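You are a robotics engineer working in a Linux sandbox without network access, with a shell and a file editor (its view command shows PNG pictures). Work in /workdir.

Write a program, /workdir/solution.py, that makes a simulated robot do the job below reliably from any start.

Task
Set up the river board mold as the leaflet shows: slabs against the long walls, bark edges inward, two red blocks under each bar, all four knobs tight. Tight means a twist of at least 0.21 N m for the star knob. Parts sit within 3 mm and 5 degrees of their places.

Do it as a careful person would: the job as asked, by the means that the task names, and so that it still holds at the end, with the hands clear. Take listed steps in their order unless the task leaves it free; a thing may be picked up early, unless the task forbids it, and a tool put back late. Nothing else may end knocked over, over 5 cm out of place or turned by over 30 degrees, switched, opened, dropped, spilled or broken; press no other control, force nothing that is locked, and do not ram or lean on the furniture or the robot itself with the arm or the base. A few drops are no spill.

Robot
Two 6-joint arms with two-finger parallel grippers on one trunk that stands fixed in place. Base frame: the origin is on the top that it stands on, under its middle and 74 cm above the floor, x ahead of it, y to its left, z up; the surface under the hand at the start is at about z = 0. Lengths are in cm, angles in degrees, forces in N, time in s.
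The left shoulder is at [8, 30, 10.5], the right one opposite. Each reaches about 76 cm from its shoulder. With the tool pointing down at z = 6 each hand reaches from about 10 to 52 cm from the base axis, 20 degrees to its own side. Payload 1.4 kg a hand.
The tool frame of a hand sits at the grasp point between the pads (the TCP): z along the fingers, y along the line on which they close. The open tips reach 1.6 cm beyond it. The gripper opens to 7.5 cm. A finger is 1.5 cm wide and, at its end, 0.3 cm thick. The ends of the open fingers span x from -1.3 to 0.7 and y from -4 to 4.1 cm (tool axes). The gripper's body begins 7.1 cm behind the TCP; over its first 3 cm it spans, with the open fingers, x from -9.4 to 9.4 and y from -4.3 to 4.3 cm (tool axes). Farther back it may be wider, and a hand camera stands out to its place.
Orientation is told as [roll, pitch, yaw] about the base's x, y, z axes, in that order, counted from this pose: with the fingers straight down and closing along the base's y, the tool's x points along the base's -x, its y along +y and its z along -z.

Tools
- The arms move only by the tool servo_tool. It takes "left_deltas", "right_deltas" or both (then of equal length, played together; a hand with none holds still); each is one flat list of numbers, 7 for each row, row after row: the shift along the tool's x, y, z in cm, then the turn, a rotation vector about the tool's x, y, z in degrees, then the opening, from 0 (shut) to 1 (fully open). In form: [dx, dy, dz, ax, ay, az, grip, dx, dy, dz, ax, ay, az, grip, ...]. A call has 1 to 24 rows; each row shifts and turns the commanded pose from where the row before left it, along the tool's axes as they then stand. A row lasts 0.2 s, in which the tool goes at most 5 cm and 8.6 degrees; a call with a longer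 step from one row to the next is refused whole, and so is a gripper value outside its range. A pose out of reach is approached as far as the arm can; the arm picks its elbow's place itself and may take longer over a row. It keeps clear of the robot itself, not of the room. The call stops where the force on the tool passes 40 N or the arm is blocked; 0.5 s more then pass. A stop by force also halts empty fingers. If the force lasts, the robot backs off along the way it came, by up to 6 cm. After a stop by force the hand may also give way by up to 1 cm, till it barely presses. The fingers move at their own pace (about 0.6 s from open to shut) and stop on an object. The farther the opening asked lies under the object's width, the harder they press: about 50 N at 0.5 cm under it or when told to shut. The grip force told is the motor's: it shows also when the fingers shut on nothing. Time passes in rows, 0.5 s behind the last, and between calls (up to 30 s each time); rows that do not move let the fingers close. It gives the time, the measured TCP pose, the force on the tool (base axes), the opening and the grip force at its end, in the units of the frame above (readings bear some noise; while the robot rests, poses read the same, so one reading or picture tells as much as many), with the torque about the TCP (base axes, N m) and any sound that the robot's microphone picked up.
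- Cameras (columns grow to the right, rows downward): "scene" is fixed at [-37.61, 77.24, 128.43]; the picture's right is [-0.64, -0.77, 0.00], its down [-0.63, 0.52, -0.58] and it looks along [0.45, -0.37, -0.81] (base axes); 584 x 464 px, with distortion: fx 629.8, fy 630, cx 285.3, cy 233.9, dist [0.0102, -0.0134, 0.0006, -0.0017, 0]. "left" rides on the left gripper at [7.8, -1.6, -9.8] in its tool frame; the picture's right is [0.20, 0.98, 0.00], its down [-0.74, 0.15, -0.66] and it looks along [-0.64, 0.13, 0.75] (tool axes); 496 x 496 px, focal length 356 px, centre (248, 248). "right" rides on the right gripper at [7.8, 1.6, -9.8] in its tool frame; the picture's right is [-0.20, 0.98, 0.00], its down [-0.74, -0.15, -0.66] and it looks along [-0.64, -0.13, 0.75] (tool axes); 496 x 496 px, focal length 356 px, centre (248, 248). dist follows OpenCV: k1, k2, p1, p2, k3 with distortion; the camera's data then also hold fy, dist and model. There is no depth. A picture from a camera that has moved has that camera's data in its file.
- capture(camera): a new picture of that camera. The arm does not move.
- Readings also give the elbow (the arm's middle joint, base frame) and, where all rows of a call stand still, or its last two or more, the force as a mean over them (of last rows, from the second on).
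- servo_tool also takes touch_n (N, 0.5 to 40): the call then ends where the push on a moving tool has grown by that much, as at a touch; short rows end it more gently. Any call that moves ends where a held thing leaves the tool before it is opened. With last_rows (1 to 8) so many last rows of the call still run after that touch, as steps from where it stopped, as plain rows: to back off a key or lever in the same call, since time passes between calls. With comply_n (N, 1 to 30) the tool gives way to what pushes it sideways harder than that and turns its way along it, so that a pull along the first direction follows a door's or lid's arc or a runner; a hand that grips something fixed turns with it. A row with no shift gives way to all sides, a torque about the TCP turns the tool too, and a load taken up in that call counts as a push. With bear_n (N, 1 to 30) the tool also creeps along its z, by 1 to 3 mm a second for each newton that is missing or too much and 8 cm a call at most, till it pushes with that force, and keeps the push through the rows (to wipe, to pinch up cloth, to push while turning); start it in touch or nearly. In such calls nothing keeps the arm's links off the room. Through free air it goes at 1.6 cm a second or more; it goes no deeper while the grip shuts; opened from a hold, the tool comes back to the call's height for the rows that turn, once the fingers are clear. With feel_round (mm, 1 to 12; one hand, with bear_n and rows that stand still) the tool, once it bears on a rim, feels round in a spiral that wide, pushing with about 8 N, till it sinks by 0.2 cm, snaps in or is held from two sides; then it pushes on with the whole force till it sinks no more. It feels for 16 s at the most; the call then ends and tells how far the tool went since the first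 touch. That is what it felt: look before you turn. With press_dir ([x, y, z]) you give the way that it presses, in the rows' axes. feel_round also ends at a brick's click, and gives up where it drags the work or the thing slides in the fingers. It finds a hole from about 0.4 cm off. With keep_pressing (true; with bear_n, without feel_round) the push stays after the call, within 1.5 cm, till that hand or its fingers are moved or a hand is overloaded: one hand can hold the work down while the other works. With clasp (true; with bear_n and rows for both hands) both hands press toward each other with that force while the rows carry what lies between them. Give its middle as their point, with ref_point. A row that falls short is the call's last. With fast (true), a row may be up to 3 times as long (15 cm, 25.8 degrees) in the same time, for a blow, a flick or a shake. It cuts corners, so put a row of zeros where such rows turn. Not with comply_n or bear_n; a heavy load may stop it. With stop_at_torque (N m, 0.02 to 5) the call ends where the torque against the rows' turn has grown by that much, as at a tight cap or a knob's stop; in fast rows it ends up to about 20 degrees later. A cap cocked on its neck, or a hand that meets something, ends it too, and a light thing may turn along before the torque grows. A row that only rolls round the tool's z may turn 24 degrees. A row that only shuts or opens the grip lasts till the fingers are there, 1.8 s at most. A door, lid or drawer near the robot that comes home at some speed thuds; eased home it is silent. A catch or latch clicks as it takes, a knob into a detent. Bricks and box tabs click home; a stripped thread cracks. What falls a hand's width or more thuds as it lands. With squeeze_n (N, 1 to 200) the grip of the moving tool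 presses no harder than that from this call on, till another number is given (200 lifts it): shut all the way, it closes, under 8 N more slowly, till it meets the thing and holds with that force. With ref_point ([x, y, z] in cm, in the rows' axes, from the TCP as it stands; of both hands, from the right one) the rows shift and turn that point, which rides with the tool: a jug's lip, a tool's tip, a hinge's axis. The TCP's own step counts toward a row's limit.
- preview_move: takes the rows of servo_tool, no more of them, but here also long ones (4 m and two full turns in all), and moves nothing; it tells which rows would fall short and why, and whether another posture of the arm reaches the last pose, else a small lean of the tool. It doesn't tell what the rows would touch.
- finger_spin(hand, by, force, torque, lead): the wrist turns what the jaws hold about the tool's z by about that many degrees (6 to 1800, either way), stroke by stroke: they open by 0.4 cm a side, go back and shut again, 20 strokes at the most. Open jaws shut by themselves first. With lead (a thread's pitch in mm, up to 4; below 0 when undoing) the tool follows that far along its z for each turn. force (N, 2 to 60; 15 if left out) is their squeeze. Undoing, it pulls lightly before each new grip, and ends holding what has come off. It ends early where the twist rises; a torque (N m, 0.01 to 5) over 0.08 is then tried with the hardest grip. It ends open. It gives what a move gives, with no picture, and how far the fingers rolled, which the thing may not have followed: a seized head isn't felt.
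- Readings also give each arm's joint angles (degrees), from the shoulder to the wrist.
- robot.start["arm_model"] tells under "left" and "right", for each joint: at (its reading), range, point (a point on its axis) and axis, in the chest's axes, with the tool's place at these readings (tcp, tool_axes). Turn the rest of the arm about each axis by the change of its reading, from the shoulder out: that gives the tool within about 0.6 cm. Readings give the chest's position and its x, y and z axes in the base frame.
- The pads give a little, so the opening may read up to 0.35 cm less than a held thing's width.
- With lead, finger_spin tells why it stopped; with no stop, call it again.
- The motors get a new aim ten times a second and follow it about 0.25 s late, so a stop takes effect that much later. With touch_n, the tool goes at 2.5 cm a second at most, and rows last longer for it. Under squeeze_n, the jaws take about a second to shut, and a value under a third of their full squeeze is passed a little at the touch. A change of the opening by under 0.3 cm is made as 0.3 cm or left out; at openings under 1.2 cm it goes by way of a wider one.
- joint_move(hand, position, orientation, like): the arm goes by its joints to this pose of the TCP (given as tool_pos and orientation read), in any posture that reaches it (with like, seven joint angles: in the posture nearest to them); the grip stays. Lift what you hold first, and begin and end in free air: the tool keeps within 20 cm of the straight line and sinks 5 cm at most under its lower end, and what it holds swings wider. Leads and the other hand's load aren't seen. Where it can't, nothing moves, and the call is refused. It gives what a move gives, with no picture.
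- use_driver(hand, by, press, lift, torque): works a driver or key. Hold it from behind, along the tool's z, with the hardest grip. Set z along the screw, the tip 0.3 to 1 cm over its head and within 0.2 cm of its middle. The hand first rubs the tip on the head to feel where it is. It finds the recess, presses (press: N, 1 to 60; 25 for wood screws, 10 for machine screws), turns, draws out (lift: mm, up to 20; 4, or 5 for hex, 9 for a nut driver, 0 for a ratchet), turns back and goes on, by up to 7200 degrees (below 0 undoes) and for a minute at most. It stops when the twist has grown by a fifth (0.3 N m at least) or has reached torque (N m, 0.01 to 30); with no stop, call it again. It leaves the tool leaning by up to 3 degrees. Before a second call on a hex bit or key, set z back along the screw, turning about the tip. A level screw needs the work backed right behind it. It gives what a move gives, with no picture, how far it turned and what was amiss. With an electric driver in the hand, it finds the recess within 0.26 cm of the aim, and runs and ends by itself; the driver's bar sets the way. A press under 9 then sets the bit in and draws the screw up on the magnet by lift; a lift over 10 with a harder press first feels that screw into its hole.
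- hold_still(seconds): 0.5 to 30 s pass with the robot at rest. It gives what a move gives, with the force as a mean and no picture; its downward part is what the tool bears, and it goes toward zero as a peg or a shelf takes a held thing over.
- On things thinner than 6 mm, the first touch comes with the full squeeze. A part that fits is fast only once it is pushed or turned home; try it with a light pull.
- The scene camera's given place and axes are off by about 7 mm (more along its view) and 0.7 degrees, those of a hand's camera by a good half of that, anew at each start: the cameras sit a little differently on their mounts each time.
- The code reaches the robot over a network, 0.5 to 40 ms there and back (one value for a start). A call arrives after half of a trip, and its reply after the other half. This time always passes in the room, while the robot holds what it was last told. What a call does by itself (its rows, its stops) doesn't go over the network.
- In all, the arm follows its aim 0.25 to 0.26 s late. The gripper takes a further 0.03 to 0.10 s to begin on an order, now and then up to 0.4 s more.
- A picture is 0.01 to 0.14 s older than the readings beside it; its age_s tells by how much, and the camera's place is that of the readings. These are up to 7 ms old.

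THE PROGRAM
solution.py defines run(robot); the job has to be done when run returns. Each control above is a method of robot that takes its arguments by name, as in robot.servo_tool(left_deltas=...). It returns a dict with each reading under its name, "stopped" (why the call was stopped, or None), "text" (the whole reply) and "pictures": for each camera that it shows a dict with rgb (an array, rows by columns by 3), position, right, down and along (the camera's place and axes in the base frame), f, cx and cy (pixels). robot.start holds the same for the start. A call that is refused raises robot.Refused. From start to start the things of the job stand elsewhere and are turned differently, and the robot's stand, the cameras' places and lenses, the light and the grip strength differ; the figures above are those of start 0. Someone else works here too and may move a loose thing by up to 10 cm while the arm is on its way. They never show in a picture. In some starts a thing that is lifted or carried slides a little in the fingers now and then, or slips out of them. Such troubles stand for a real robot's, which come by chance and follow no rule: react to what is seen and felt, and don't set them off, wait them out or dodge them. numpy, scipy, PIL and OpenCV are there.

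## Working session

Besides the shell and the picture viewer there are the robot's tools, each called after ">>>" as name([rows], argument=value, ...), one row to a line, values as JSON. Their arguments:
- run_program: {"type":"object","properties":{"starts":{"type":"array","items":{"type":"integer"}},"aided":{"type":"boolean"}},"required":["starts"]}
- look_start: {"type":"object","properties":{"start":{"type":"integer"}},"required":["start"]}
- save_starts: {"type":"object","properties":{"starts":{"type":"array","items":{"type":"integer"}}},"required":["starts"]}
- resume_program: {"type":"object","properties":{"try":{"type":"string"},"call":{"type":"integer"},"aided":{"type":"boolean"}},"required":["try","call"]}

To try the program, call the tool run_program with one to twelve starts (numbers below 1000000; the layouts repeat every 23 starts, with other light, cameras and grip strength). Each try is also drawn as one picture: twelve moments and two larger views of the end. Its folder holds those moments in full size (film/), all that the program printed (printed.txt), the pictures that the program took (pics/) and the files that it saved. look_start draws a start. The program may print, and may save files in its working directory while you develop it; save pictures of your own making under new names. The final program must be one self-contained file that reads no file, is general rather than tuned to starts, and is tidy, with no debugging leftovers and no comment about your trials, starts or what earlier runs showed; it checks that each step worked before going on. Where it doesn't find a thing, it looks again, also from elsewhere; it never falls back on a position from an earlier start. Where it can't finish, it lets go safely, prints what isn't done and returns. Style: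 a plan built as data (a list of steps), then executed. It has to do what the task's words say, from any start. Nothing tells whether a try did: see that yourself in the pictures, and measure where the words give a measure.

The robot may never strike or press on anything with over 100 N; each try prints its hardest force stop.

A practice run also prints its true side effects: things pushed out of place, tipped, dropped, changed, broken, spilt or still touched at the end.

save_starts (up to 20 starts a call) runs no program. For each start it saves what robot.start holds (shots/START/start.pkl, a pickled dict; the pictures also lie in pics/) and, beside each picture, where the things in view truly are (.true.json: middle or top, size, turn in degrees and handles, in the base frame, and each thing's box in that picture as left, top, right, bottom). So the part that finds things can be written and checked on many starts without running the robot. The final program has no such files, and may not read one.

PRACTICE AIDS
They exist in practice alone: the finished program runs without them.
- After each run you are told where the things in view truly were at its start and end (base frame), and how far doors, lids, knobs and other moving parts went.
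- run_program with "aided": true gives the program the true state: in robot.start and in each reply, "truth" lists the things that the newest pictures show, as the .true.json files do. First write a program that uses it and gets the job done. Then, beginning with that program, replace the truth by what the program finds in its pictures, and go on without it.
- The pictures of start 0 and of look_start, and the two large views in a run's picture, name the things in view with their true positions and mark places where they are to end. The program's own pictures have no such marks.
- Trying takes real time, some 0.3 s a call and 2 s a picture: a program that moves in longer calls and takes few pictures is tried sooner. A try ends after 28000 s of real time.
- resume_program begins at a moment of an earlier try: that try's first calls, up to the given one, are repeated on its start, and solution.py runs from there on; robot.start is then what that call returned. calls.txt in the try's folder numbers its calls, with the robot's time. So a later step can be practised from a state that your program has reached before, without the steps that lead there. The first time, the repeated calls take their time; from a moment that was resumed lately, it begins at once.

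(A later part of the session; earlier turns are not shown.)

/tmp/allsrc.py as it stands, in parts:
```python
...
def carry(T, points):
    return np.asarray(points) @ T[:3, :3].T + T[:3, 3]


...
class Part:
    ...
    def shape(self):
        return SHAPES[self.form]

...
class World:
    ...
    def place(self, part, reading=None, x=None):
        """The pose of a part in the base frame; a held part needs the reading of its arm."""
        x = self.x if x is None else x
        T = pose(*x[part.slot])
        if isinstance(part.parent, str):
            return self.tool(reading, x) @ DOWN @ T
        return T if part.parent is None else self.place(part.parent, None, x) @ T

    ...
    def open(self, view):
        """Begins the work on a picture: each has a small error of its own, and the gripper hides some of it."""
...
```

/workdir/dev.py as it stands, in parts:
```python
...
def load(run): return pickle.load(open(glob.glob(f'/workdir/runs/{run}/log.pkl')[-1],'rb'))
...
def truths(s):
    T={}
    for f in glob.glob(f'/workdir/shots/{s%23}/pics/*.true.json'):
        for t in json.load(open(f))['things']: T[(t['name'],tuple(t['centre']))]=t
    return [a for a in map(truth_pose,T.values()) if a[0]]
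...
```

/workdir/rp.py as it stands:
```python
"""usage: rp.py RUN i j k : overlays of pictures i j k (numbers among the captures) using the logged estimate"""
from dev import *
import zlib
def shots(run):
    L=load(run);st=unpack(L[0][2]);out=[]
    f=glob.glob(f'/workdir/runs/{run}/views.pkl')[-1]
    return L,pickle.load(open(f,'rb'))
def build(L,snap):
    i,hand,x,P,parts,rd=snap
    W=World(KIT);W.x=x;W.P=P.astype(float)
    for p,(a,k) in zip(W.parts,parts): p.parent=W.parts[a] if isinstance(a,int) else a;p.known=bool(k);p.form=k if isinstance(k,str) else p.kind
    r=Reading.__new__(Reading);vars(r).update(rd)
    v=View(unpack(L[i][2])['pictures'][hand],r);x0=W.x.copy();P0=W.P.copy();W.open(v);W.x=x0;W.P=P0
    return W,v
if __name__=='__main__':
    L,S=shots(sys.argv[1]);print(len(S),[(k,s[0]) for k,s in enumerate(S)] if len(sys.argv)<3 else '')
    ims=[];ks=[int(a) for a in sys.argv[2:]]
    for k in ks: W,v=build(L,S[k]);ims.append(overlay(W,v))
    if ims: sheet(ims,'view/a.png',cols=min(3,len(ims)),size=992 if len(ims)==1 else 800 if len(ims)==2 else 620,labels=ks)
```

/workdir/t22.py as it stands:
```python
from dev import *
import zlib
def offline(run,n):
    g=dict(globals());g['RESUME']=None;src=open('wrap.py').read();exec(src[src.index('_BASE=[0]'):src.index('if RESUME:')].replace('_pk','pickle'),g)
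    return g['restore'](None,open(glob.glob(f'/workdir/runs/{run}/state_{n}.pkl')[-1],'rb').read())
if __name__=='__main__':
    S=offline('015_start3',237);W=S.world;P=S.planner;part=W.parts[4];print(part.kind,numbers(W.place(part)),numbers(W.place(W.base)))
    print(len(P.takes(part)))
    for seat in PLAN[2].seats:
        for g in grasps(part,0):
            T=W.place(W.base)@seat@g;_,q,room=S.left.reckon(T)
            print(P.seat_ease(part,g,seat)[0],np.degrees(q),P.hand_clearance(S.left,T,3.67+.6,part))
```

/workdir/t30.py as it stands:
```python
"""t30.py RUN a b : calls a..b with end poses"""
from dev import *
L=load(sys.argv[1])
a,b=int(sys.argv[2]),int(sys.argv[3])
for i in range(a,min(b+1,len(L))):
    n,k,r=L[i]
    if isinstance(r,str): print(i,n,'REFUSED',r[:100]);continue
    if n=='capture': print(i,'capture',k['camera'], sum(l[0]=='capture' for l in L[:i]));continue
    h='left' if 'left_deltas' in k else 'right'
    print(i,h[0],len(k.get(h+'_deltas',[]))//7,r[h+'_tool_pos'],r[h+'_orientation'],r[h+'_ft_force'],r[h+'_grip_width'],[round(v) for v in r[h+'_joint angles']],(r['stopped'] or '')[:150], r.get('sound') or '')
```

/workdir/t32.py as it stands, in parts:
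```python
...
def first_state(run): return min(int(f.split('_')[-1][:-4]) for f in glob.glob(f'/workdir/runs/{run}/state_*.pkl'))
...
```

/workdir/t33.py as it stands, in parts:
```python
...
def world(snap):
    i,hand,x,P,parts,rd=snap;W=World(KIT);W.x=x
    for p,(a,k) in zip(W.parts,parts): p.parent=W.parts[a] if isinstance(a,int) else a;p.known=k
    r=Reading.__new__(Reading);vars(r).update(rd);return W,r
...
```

```bash
cd /workdir; python3 t30.py 034_start59 1034 1072 | cut -c1-130 | awk 'NR<16||NR%3==0'; python3 t34.py 034_start59 1032 knob | cut -c1-150 | tail -17; cp view/a.png view/b.png; python3 rp.py 034_start59 151 152 153; python3 - <<'E'
import cv2,numpy as np
a=cv2.imread('/workdir/view/a.png');b=cv2.imread('/workdir/view/b.png');b=cv2.resize(b,None,fx=.8,fy=.8);o=np.full((a.shape[0]+b.shape[0],a.shape[1],3),255,'uint8');o[:a.shape[0]]=a;o[a.shape[0]:,:b.shape[1]]=b;cv2.imwrite('/workdir/view/a.png',cv2.resize(o,None,fx=.75,fy=.75,interpolation=cv2.INTER_AREA))
E
```

```text
1034 r 24 [33.44, -34.19, 14.41] [-1.6, -3.3, -55.4] [-2.5, -0.1, -0.8] 6.03 [-13, 7, 0, 92, 79, 93, 43]  
1035 r 7 [36.73, -32.01, 5.76] [-0.7, -0.7, -72.6] [0.6, -0.5, 5.6] 6.0 [-10, 14, 0, 104, 62, 91, 62]  
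1036 capture right 151
1037 r 3 [36.71, -31.4, 5.59] [-1.0, -0.5, -72.5] [0.0, -1.3, 3.0] 6.03 [-10, 14, 0, 104, 62, 91, 63]  
1038 r 1 [36.7, -31.46, 5.59] [-0.9, -0.5, -72.6] [2.9, -0.7, 3.8] 6.03 [-10, 14, 0, 105, 62, 91, 63]  
1039 r 1 [36.68, -31.46, 5.57] [-0.8, -0.5, -72.7] [2.0, -0.9, 5.3] 6.03 [-10, 14, 0, 105, 62, 91, 63]  
1040 r 1 [36.66, -31.38, 5.51] [-0.6, -0.6, -72.5] [-1.3, -1.3, 4.4] 6.03 [-10, 14, 0, 105, 61, 91, 63]  
1041 r 1 [36.64, -31.43, 5.54] [-0.8, -0.5, -72.6] [-3.0, -0.3, 3.4] 6.03 [-10, 14, 0, 105, 62, 91, 63]  
1042 r 7 [38.65, -31.79, 4.76] [4.8, -3.2, -72.8] [-3.2, 0.5, 16.8] 6.0 [-10, 13, 0, 108, 54, 91, 63]  
1043 r 9 [38.62, -31.73, 4.72] [4.8, -3.2, -72.7] [-3.2, 1.5, 16.6] 6.0 [-10, 13, 0, 108, 54, 91, 63]  
1044 r 9 [38.58, -31.76, 4.7] [4.7, -3.2, -72.8] [-4.2, 0.5, 18.9] 6.0 [-10, 13, 0, 108, 54, 91, 63]  
1045 r 9 [38.55, -31.69, 4.58] [4.8, -3.2, -72.7] [-4.8, 0.3, 19.2] 6.0 [-10, 13, 0, 108, 53, 91, 63]  
1046 r 1 [38.54, -31.69, 4.54] [4.7, -3.2, -72.7] [-4.6, -0.1, 20.0] 6.0 [-10, 13, 0, 108, 53, 91, 63]  
1047 r 2 [36.95, -31.29, 5.05] [0.7, -0.8, -72.5] [-2.5, 1.2, 5.1] 6.03 [-9, 13, 0, 107, 59, 90, 63]  
1048 r 13 [34.86, -31.11, 5.93] [-1.5, 4.7, -13.1] [1.1, 0.6, 7.2] 6.03 [-3, 19, 0, 98, 68, 91, 10]  
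1051 r 3 [34.98, -31.33, 5.59] [-1.9, 2.9, -12.7] [-4.8, 1.4, 8.0] 6.03 [-3, 18, 0, 100, 65, 91, 9]  
1054 r 1 [35.62, -31.17, 5.44] [-1.5, 1.8, -12.2] [-4.8, -0.3, 8.7] 6.03 [-3, 18, 0, 100, 64, 91, 9]  
1057 r 6 [36.79, -32.03, 4.17] [-4.0, -3.3, -12.0] [-5.3, 4.1, 23.6] 6.0 [-3, 18, 0, 103, 57, 94, 9]  
1060 r 2 [36.58, -31.89, 4.73] [-2.4, -2.2, -11.7] [-3.7, 1.5, 12.4] 6.03 [-3, 18, 0, 102, 59, 93, 8]  
1063 r 4 [34.8, -31.26, 4.05] [3.3, -2.6, 108.1] [2.0, 0.9, -0.8] 6.03 [5, 7, 0, 116, 61, 88, -103]  
1066 r 1 [35.32, -31.77, 4.95] [2.1, -0.9, 107.8] [-0.3, -0.2, -1.5] 6.03 [5, 6, 0, 115, 61, 90, -103]  
1069 r 1 [35.38, -31.41, 1.6] [1.9, -1.1, 108.4] [-0.7, 0.0, -1.5] 6.03 [5, 9, 0, 120, 53, 89, -103]  
1072 r 1 [35.44, -31.79, 1.79] [1.7, -0.6, 107.9] [2.3, 0.8, -1.0] 6.03 [5, 9, 0, 120, 53, 90, -103]  
knob [ 36.45 -31.38   0.    -0.     0.     0.91]
left 0 - - - - - - 
left -12 - - - - - - 
left -22 - - - - - - 
left -30 - - - - - - 
left -36 - - - - - - 
left 15 - - - - - - 
left 28 - - - - - - 
right 0 32/-0.0/2.4 8/3.5/3.5 - -4/-0.4/0.4 33/1.8/1.8 31/2.2/3.4 
right -12 40/-1.9/0.6 1/3.0/3.4 - -11/1.5/2.1 38/1.9/2.5 45/3.0/3.3 
right -22 46/-2.8/-1.3 -5/2.5/2.5 - - 42/2.1/3.0 47/2.6/2.6 
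right -30 48/-2.8/-2.8 -10/2.1/2.1 - - 41/2.9/3.7 38/2.6/2.6 
right -36 45/-2.8/-2.8 - - - 38/3.5/4.2 32/2.4/2.4 
right 15 21/2.1/4.2 17/3.7/4.3 - 3/-1.4/-1.3 24/1.7/1.9 13/1.7/3.1 
right 28 11/3.9/4.4 24/4.3/5.2 - 10/-3.6/-1.4 15/0.8/1.9 -2/0.8/2.6 
18
159 
```

View /workdir/view/a.png

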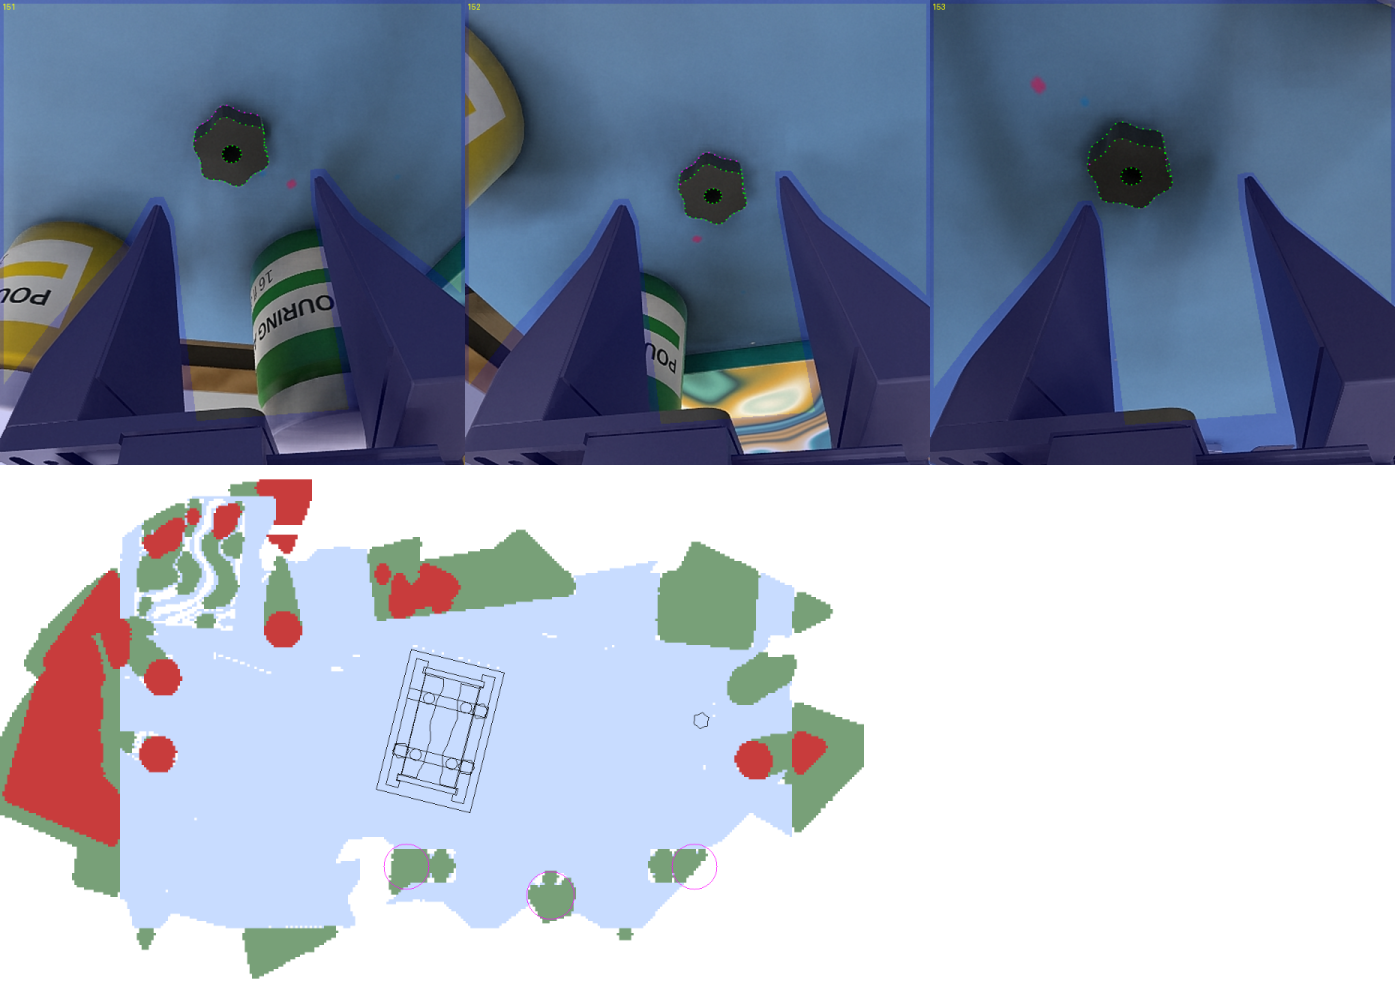

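```bash
cd /workdir; cat > t59.py <<'E'
from t22 import *
from t32 import first_state
import os
def jars(s):
    T={}
    for f in glob.glob(f'/workdir/shots/{s%23}/pics/*.true.json'):
        for t in json.load(open(f))['things']:
            if 'jar' in t['name']: T[t['name']]=t
    return T
ims=[]
for run in sorted(g[5:] for a in sys.argv[1:] for g in glob.glob('runs/'+a)):
    S=offline(run,first_state(run));R=S.room
    im=np.full((*R.SIZE,3),255,'uint8');im[R.bare>0]=(200,220,255);low=R.gaps[R.LOW]<0;im[low]=(120,160,120);im[low&(R.seen==0)]=(250,200,0);im[R.gaps[R.TALL]<0]=(200,60,60)
    for p in S.world.parts:
        if p.known: cv2.polylines(im,[np.rint((carry(S.world.place(p),np.c_[p.shape.outline,0*p.shape.outline[:,0]])[:,:2]-R.ORIGIN)/R.STEP).astype('int32')],True,(0,0,0),1)
    im=np.ascontiguousarray(im.transpose(1,0,2)[::-1,::-1])[10:190];cv2.putText(im,run[-2:],(150,170),0,.5,(0,0,0));ims.append(im)
while len(ims)%4: ims.append(ims[0]*0)
cv2.imwrite('view/a.png',np.vstack([np.hstack(ims[i:i+4]) for i in range(0,len(ims),4)])[...,::-1])
E
python3 t59.py '030_*' '034_*'
```

```text
(no output)
```

View /workdir/view/a.png

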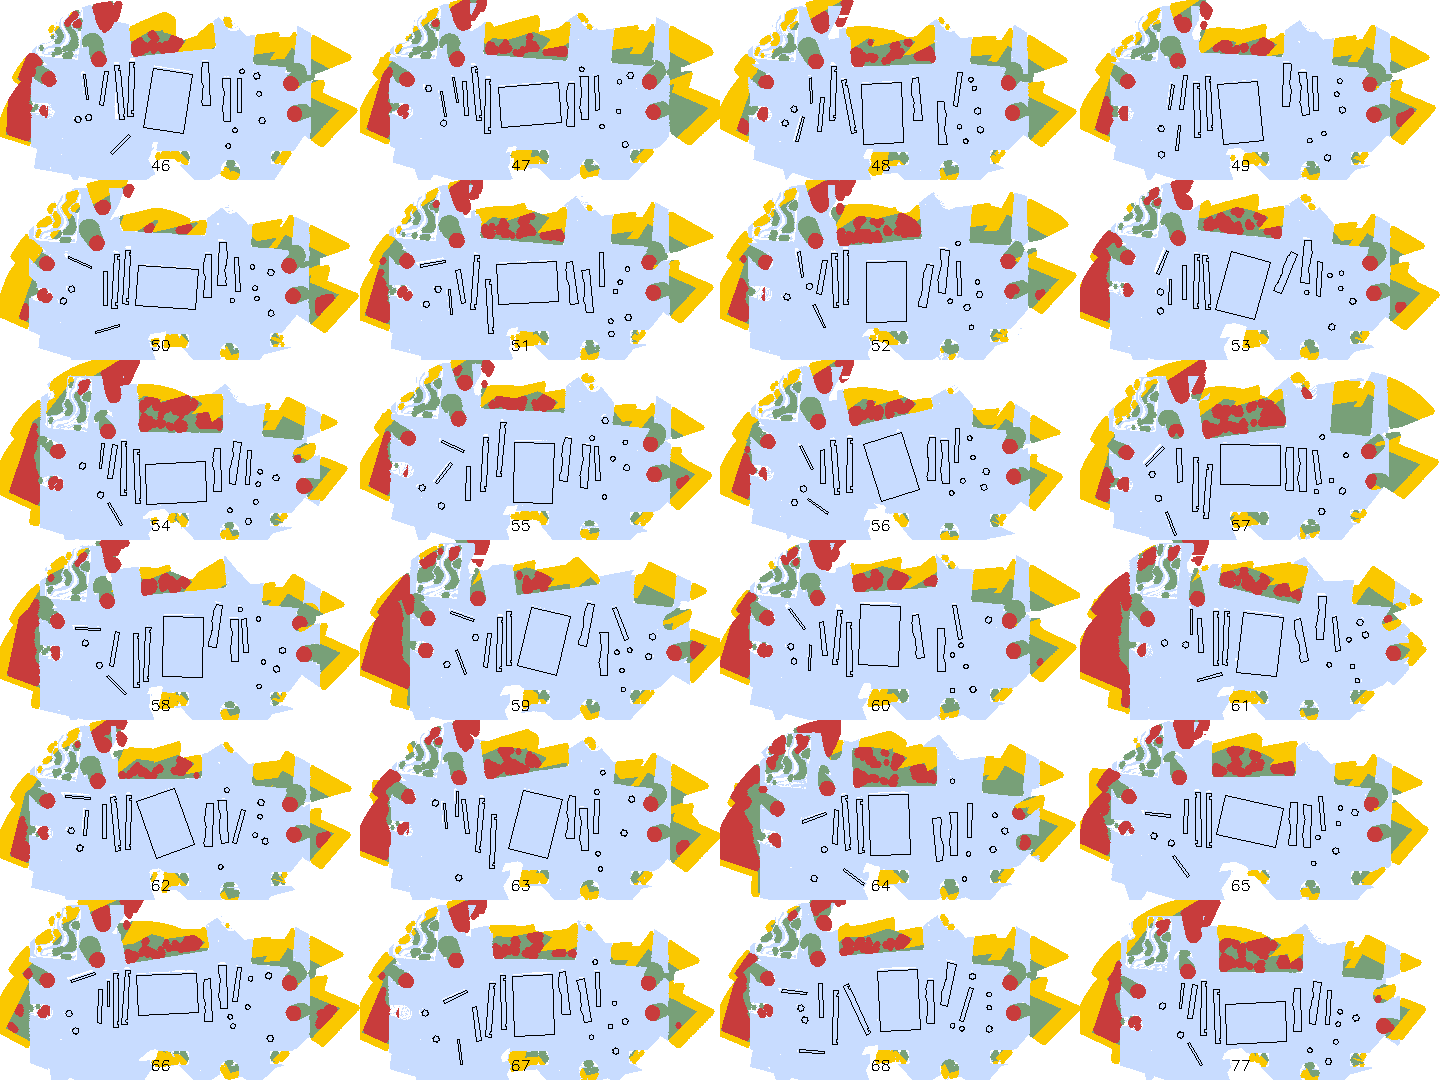

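```bash
cd /workdir && ls && wc -l src/*.py && cat build.sh && cat src/p1*.py src/p2*.py
```

```text
__pycache__
build.sh
collect.py
dev.py
e1.py
e2.py
e3.py
e4.py
e5.py
e6.py
e7.py
e8.py
ed.py
kin.py
lg.sh
m1.py
m2.py
pics
rp.py
runs
sheet.py
shots
solution.py
src
src_bak1
src_bak2
src_bak3
start0
t1.py
t10.py
t11.py
t12.py
t13.py
t14.py
t15.py
t16.py
t17.py
t18.py
t19.py
t2.py
t20.py
t21.py
t22.py
t23.py
t24.py
t25.py
t26.py
t27.py
t28.py
t29.py
t3.py
t30.py
t31.py
t32.py
t33.py
t34.py
t35.py
t36.py
t37.py
t38.py
t39.py
t4.py
t40.py
t41.py
t42.py
t43.py
t44.py
t45.py
t46.py
t47.py
t48.py
t49.py
t5.py
t50.py
t51.py
t52.py
t53.py
t54.py
t55.py
t56.py
t57.py
t58.py
t59.py
t6.py
t7.py
t8.py
t9.py
tab.py
tri.py
view
wrap.py
x1.py
x2.py
x3.py
x4.py
x5.py
x6.py
x7.py
x8.py
x9.py
x_survey.py
  136 src/p1_geometry.py
  173 src/p2_shapes.py
  343 src/p3_world.py
  130 src/p4_find.py
  152 src/p5_arm.py
  205 src/p6_plan.py
  524 src/p7_work.py
   62 src/p8_run.py
 1725 total
#!/bin/sh
# usage: build.sh [extra.py] [RUN CALL]  -> dev build ;  build.sh final
cd /workdir
if [ "$1" = final ]; then cat src/p*.py | grep -v '#DEV$' > solution.py
else
  cat src/p*.py $1 > solution.py
  if [ -n "$2" ]; then echo "RESUME=($3,'$(base64 -w0 runs/$2/state_$3.pkl)')" >> solution.py; fi
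  cat wrap.py >> solution.py
fi
python3 -m py_compile solution.py && wc -l solution.py
"""Sets up the river board mold: long walls, end walls, slabs, blocks, bars and knobs.

Lengths are in cm, angles in radians unless a name says otherwise, poses are 4 x 4 matrices.
"""
import functools
import itertools
from collections import namedtuple

import cv2
import numpy as np
from scipy.spatial.transform import Rotation

rad = np.radians


# ---------------------------------------------------------------- poses

def turn(vector):
    """The rotation matrix of a rotation vector."""
    return cv2.Rodrigues(np.asarray(vector, float))[0]


def turn_vector(matrix):
    return Rotation.from_matrix(matrix).as_rotvec()


def pose(x=0.0, y=0.0, z=0.0, roll=0.0, pitch=0.0, yaw=0.0):
    cr, sr, cp, sp, cy, sy = np.cos(roll), np.sin(roll), np.cos(pitch), np.sin(pitch), np.cos(yaw), np.sin(yaw)
    return np.array([[cy * cp, cy * sp * sr - sy * cr, cy * sp * cr + sy * sr, x],
                     [sy * cp, sy * sp * sr + cy * cr, sy * sp * cr - cy * sr, y],
                     [-sp, cp * sr, cp * cr, z],
                     [0, 0, 0, 1.0]])


def numbers(T):
    """The arguments of pose() that give T."""
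    return np.array([*T[:3, 3], np.arctan2(T[2, 1], T[2, 2]), -np.arcsin(np.clip(T[2, 0], -1, 1)), heading(T)])


def heading(T):
    return np.arctan2(T[1, 0], T[0, 0])


def frame(matrix, origin):
    T = np.eye(4)
    T[:3, :3], T[:3, 3] = matrix, origin
    return T


def inverse(T):
    return frame(T[:3, :3].T, -T[:3, :3].T @ T[:3, 3])


def carry(T, points):
    return np.asarray(points) @ T[:3, :3].T + T[:3, 3]


def raised(T, height):
    return pose(z=height) @ T


def hinge(point, axis, angle):
    matrix = turn(axis * angle)
    return frame(matrix, point - matrix @ point)


def blend(A, B, share):
    matrix = A[:3, :3] @ turn(share * turn_vector(A[:3, :3].T @ B[:3, :3]))
    return frame(matrix, A[:3, 3] + share * (B[:3, 3] - A[:3, 3]))


def apart(A, B):
    """The distance and the angle between two poses."""
    return np.linalg.norm(A[:3, 3] - B[:3, 3]), np.linalg.norm(turn_vector(A[:3, :3].T @ B[:3, :3]))


def wrap(angle, period=2 * np.pi):
    return (angle + period / 2) % period - period / 2


def cross(a, b):
    return a[..., [1, 2, 0]] * b[..., [2, 0, 1]] - a[..., [2, 0, 1]] * b[..., [1, 2, 0]]


def from_segment(points, start, end):
    """The distances of points from a stretch of a line."""
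    rays, line = points - start, end - start
    return np.linalg.norm(rays - np.clip(rays @ line / (line @ line), 0, 1)[:, None] * line, axis=1)


DOWN = np.diag([-1.0, 1.0, -1.0, 1.0])


class Chain:
    """The kinematics of one arm, from the robot's own model."""

    JOINTS = [0, 1, 3, 4, 5, 6]

    def __init__(self, start, hand):
        model, chest = start["arm_model"][hand], np.array(start["chest position"])
        self.home = rad(np.array(model["at"])[self.JOINTS])
        self.limits = rad(np.array(model["range"])[self.JOINTS])
        self.points = np.array(model["point"])[self.JOINTS] + chest
        axes = np.array(model["axis"])[self.JOINTS]
        self.axes = axes / np.linalg.norm(axes, axis=1, keepdims=True)
        self.tool = frame(Rotation.from_matrix(np.array(model["tool_axes"]).T).as_matrix(), model["tcp"] + chest)
        self.foot = self.points[0, :2]

    def forward(self, q):
        """The tool's pose, and a point and the axis of each joint."""
        T, points, axes = np.eye(4), np.empty((6, 3)), np.empty((6, 3))
        for i in range(6):
            points[i], axes[i] = carry(T, self.points[i]), T[:3, :3] @ self.axes[i]
            T = T @ hinge(self.points[i], self.axes[i], q[i] - self.home[i])
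        return T @ self.tool, points, axes

    def bearing(self, point):
        return np.arctan2(point[1] - self.foot[1], point[0] - self.foot[0])

    def solve(self, T, near=None):
        """The joint angles for a tool pose, and the room that they leave (below 0: out of reach)."""
        bearing = self.bearing(T[:2, 3])
        spin = wrap(heading(T @ DOWN) - bearing)
        q = np.r_[bearing * self.axes[0, 2], self.home[1:5], spin * self.axes[5, 2]] if near is None else near.copy()
        for _ in range(25):
            now, points, axes = self.forward(q)
            miss = np.r_[T[:3, 3] - now[:3, 3], 20 * cv2.Rodrigues(T[:3, :3] @ now[:3, :3].T)[0].ravel()]
            if np.linalg.norm(miss) < 0.005:
                q[5] = wrap(q[5])
                return q, np.minimum(q - self.limits[:, 0], self.limits[:, 1] - q).min()
            J = np.hstack([cross(axes, now[:3, 3] - points), 20 * axes]).T
            step = np.linalg.solve(J.T @ J + 0.3 * np.eye(6), J.T @ miss)
            q += step * min(1, 0.5 / np.abs(step).max())
        return q, -1.0


# ---------------------------------------------------------------- the kit

PLATE_TOP, SLAB_TOP, WALL_TOP, SHOULDER, BAR_TOP, STUD_TOP = 2.2, 4.0, 5.2, 5.75, 6.2, 7.6
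STUD_X, STUD_Y = 6.0, 7.0
WALL_FACE = 5.7
SLOT_X = 11.5
SLAB_BACK = 2.1
BLOCK_Y = 3.9

Prism = namedtuple("Prism", "outline bottom top")


def shares(count):
    """The middles of about that many equal pieces of the unit interval."""
    count = max(1, round(count))
    return (np.arange(count) + 0.5) / count


def box(length, width):
    return np.array([[-1, -1], [1, -1], [1, 1], [-1, 1]]) * [length / 2, width / 2]


def ring(radius, x=0.0, y=0.0, count=20):
    angles = np.arange(count) * 2 * np.pi / count
    return np.c_[x + radius * np.cos(angles), y + radius * np.sin(angles)]


class Shape:
    """Upright prisms with holes in the first one's top, and points along their edges."""

    def __init__(self, prisms, holes=(), period=np.pi):
        self.prisms, self.period = prisms, period
        self.outline, self.height = prisms[0].outline, prisms[0].top
        self.low, self.high = self.outline.min(axis=0), self.outline.max(axis=0)
        self.round = period < np.pi
        self.blocks = np.array([[[*p.outline.min(axis=0), p.bottom], [*p.outline.max(axis=0), p.top]] for p in prisms])
        rows = []
        for index, prism in enumerate(prisms):
            rows += self._rim(prism.outline, prism.top, index, False)
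            rows += self._rim(prism.outline, prism.bottom, index, True)
            rows += self._corners(prism, index)
        for hole in holes:
            rows += self._rim(hole[::-1], self.height, 0, False)
        self.points, self.tangents, self.fronts, self.backs, self.owner = map(np.array, zip(*rows))

    @staticmethod
    def _sides(outline):
        sides = np.roll(outline, -1, axis=0) - outline
        lengths = np.linalg.norm(sides, axis=1)
        along = np.c_[sides / lengths[:, None], np.zeros(len(sides))]
        return sides, lengths, along, np.c_[along[:, 1], -along[:, 0], along[:, 2]]

    def _rim(self, outline, z, index, lower):
        """An edge point shows when its front normal faces the camera and its back normal does not."""
        rows = []
        for start, side, length, along, normal in zip(outline, *self._sides(outline)):
            for share in shares(length / 0.45):
                rows.append(([*(start + share * side), z], along, normal if lower else [0, 0, 1], [0, 0, -1], index))
        return rows

    def _corners(self, prism, index):
        _, _, along, normals = self._sides(prism.outline)
        heights = prism.bottom + shares((prism.top - prism.bottom) / 0.4) * (prism.top - prism.bottom)
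        return [([*corner, z], [0, 0, 1], normals[a], normals[b], index)
                for i, corner in enumerate(prism.outline) if cross(along[i - 1], along[i])[2] > 0
                for a, b in ((i - 1, i), (i, i - 1)) for z in heights]


def wall_outline():
    notch = [(-12.17, -1.3), (-12.17, -0.6), (-10.83, -0.6), (-10.83, -1.3)]
    return np.array([(-13.5, -1.3), *notch, *[(-x, y) for x, y in notch[::-1]], (13.5, -1.3), (13.5, 1.3), (-13.5, 1.3)])


def slab_outline(*waves):
    """The sawn edge lies on y = SLAB_BACK, the bark edge on the side of -y."""
    xs = np.linspace(-10.7, 10.7, 45)
    widths = 3.72 + sum(size * np.sin(rate * xs + phase) for size, rate, phase in waves)
    return np.r_[np.c_[xs, SLAB_BACK - widths], [[10.7, SLAB_BACK], [-10.7, SLAB_BACK]]]


def star_outline():
    angles = np.arange(36) * np.pi / 18
    radii = 1.525 + 0.14 * np.cos(6 * angles) + 0.025 * np.cos(12 * angles)
    return np.c_[radii * np.cos(angles), radii * np.sin(angles)]


# Rounded edges make the small parts look a little smaller than they are.
SHAPES = {
    "base": Shape([Prism(box(30, 20), 0, PLATE_TOP)]
                  + [Prism(ring(0.4, x, y, 12), PLATE_TOP, STUD_TOP - 0.08)
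                     for x in (-STUD_X, STUD_X) for y in (-STUD_Y, STUD_Y)]),
    "long wall": Shape([Prism(wall_outline(), 0, 3.0)], [ring(0.48, x, 0, 14) for x in (-STUD_X, STUD_X)], 2 * np.pi),
    "end wall": Shape([Prism(box(12.54, 1.145), 0.03, 2.97)]),
    "walnut slab": Shape([Prism(slab_outline((0.38, 0.48, -2.78), (0.15, 1.17, -2.38)), 0, 1.8)], period=2 * np.pi),
    "maple slab": Shape([Prism(slab_outline((0.41, 0.45, -0.27), (0.15, 1.17, 2.66)), 0, 1.8)], period=2 * np.pi),
    "block": Shape([Prism(ring(1.16, count=48), 0.04, 1.16)], period=0),
    "bar": Shape([Prism(box(16.97, 2.17), 0.015, 0.985)], [ring(0.48, x, 0, 14) for x in (-STUD_Y, STUD_Y)]),
    "knob": Shape([Prism(star_outline(), 0.65, 1.9)], [ring(0.41, count=12)], np.pi / 3),
    "fallen long wall": Shape([Prism(box(27, 3.0), 0, 2.6)]),
    "fallen end wall": Shape([Prism(box(12.54, 2.94), 0.03, 1.17)]),
}

# How a part is held: its width there, the fingertips' height over its bottom, and the point between them.
# Its ledges are the heights over its seat at which it may catch: on a stud's tip or shoulder, or on the walls.
Handling = namedtuple("Handling", "width tip middle ledges")
HANDLING = {
    "long wall": Handling(2.6, 0.8, (0, 0), (STUD_TOP - PLATE_TOP, SHOULDER - PLATE_TOP)),
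    "end wall": Handling(1.2, 0.8, (0, 0), (WALL_TOP - PLATE_TOP,)),
    "walnut slab": Handling(3.33, 0.4, (1.3, 0.43), (WALL_TOP - PLATE_TOP,)),
    "maple slab": Handling(3.67, 0.4, (0.35, 0.27), (WALL_TOP - PLATE_TOP,)),
    "block": Handling(2.4, 0.3, (0, 0), (0.0,)),
    "bar": Handling(2.2, 0.27, (0, 0), (STUD_TOP - WALL_TOP, SHOULDER - WALL_TOP)),
    "knob": Handling(3.0, 0.5, (0, 0), (STUD_TOP - BAR_TOP,)),
    "fallen long wall": Handling(3.0, 1.5, (0, 0), ()),
    "fallen end wall": Handling(3.0, 0.8, (0, 0), ()),
}

# How far a part that lies on its side has to be tipped to fall upright.
TIPPING = {"fallen long wall": rad(62)}

# Cross sections of a finger in the tool frame: z, back x, front x, and inner and outer y beyond the opening.
FINGER = np.array([[1.55, -0.6, 0.6, 0.0, 0.25], [-1.3, -2.9, 0.8, 0.0, 0.65],
                   [-4.3, -6.2, 1.1, 0.1, 1.7], [-6.5, -9.4, 1.2, 0.2, 2.3]])
FINGER_TIP = FINGER[0, 0]
FULLY_OPEN = 7.5

# The outlines that the open left fingers show to their camera, in the tool frame. The right hand mirrors them.
FINGER_OUTLINES = ([(0.95, -5.49, -4.43), (0.5, -4.56, -1.28), (0.5, -4.45, -0.93), (0.55, -4.02, 1.38),
                    (0.55, -3.95, 1.56), (0.55, -3.72, 1.48), (-0.44, -3.72, 1.55), (-0.82, -3.71, 1.25),
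                    (-4.05, -3.90, -2.0)],
                   [(1.18, 5.36, -5.27), (1.1, 5.07, -4.2), (0.98, 4.2, -1.75), (0.95, 4.11, -1.33),
                    (0.66, 3.98, 1.27), (0.66, 3.86, 1.44), (0.6, 3.67, 1.4), (-0.64, 3.8, 1.6),
                    (-2.09, 3.82, 0.02), (-5.24, 4.1, -3.26)])


class FingerShape:
    """The points of the finger outlines, in the form that a Shape gives them."""

    def __init__(self, hand):
        lines = [carry(DOWN, line) * [1, 1 if hand == "left" else -1, 1] for line in FINGER_OUTLINES]
        rows = [(a + share * (b - a), (b - a) / np.linalg.norm(b - a)) for line in lines
                for a, b in zip(line, line[1:]) for share in shares(np.linalg.norm(b - a) / 0.25)]
        self.points, self.tangents = map(np.array, zip(*rows))
        self.fronts, self.backs = np.tile([[0, 0, 1.0]], (len(rows), 1)), np.tile([[0, 0, -1.0]], (len(rows), 1))
        self.owner = np.zeros(len(rows))


SHAPES.update({hand + " fingers": FingerShape(hand) for hand in ("left", "right")})


def gripper_hulls(opening):
    """The corners of the convex pieces of the fingers and of their rail, in the tool frame."""
    hulls = [np.array(list(itertools.product((-9.4, 1.2), (-5.0, 5.0), (-9.0, -6.9))))]
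    for side in (-1, 1):
        rings = [[(x, side * (opening / 2 + y), z) for x in (back, front) for y in (inner, outer)]
                 for z, back, front, inner, outer in FINGER]
        hulls += [np.array(a + b) for a, b in zip(rings, rings[1:])]
    return hulls


@functools.lru_cache(maxsize=64)
def gripper_balls(hand, opening):
    """Balls that cover the fingers, their rail, the camera and the wrist: middles in the tool frame, and radii."""
    balls = [(x, y, -7.6, 0.9) for x in np.linspace(-8.8, 0.6, 8) for y in np.linspace(-4.5, 4.5, 7)]
    balls += [(-4.4, 0, z, 3.6) for z in (-11, -14, -17, -20, -23)]
    balls += [(x, -1.6 if hand == "left" else 1.6, z, radius) for x, z, radius in ((8.3, -10.3, 2.3), (4.5, -11.5, 1.6))]
    for z in np.linspace(FINGER_TIP, FINGER[-1, 0], 12):
        back, front, inner, outer = (np.interp(-z, -FINGER[:, 0], column) for column in FINGER.T[1:])
        balls += [(x, side * (opening / 2 + y), z, 0) for x in np.linspace(back, front, int((front - back) / 0.8) + 2)
                  for y in (inner, outer) for side in (-1, 1)]
    return np.array(balls)[:, :3], np.array(balls)[:, 3]
```

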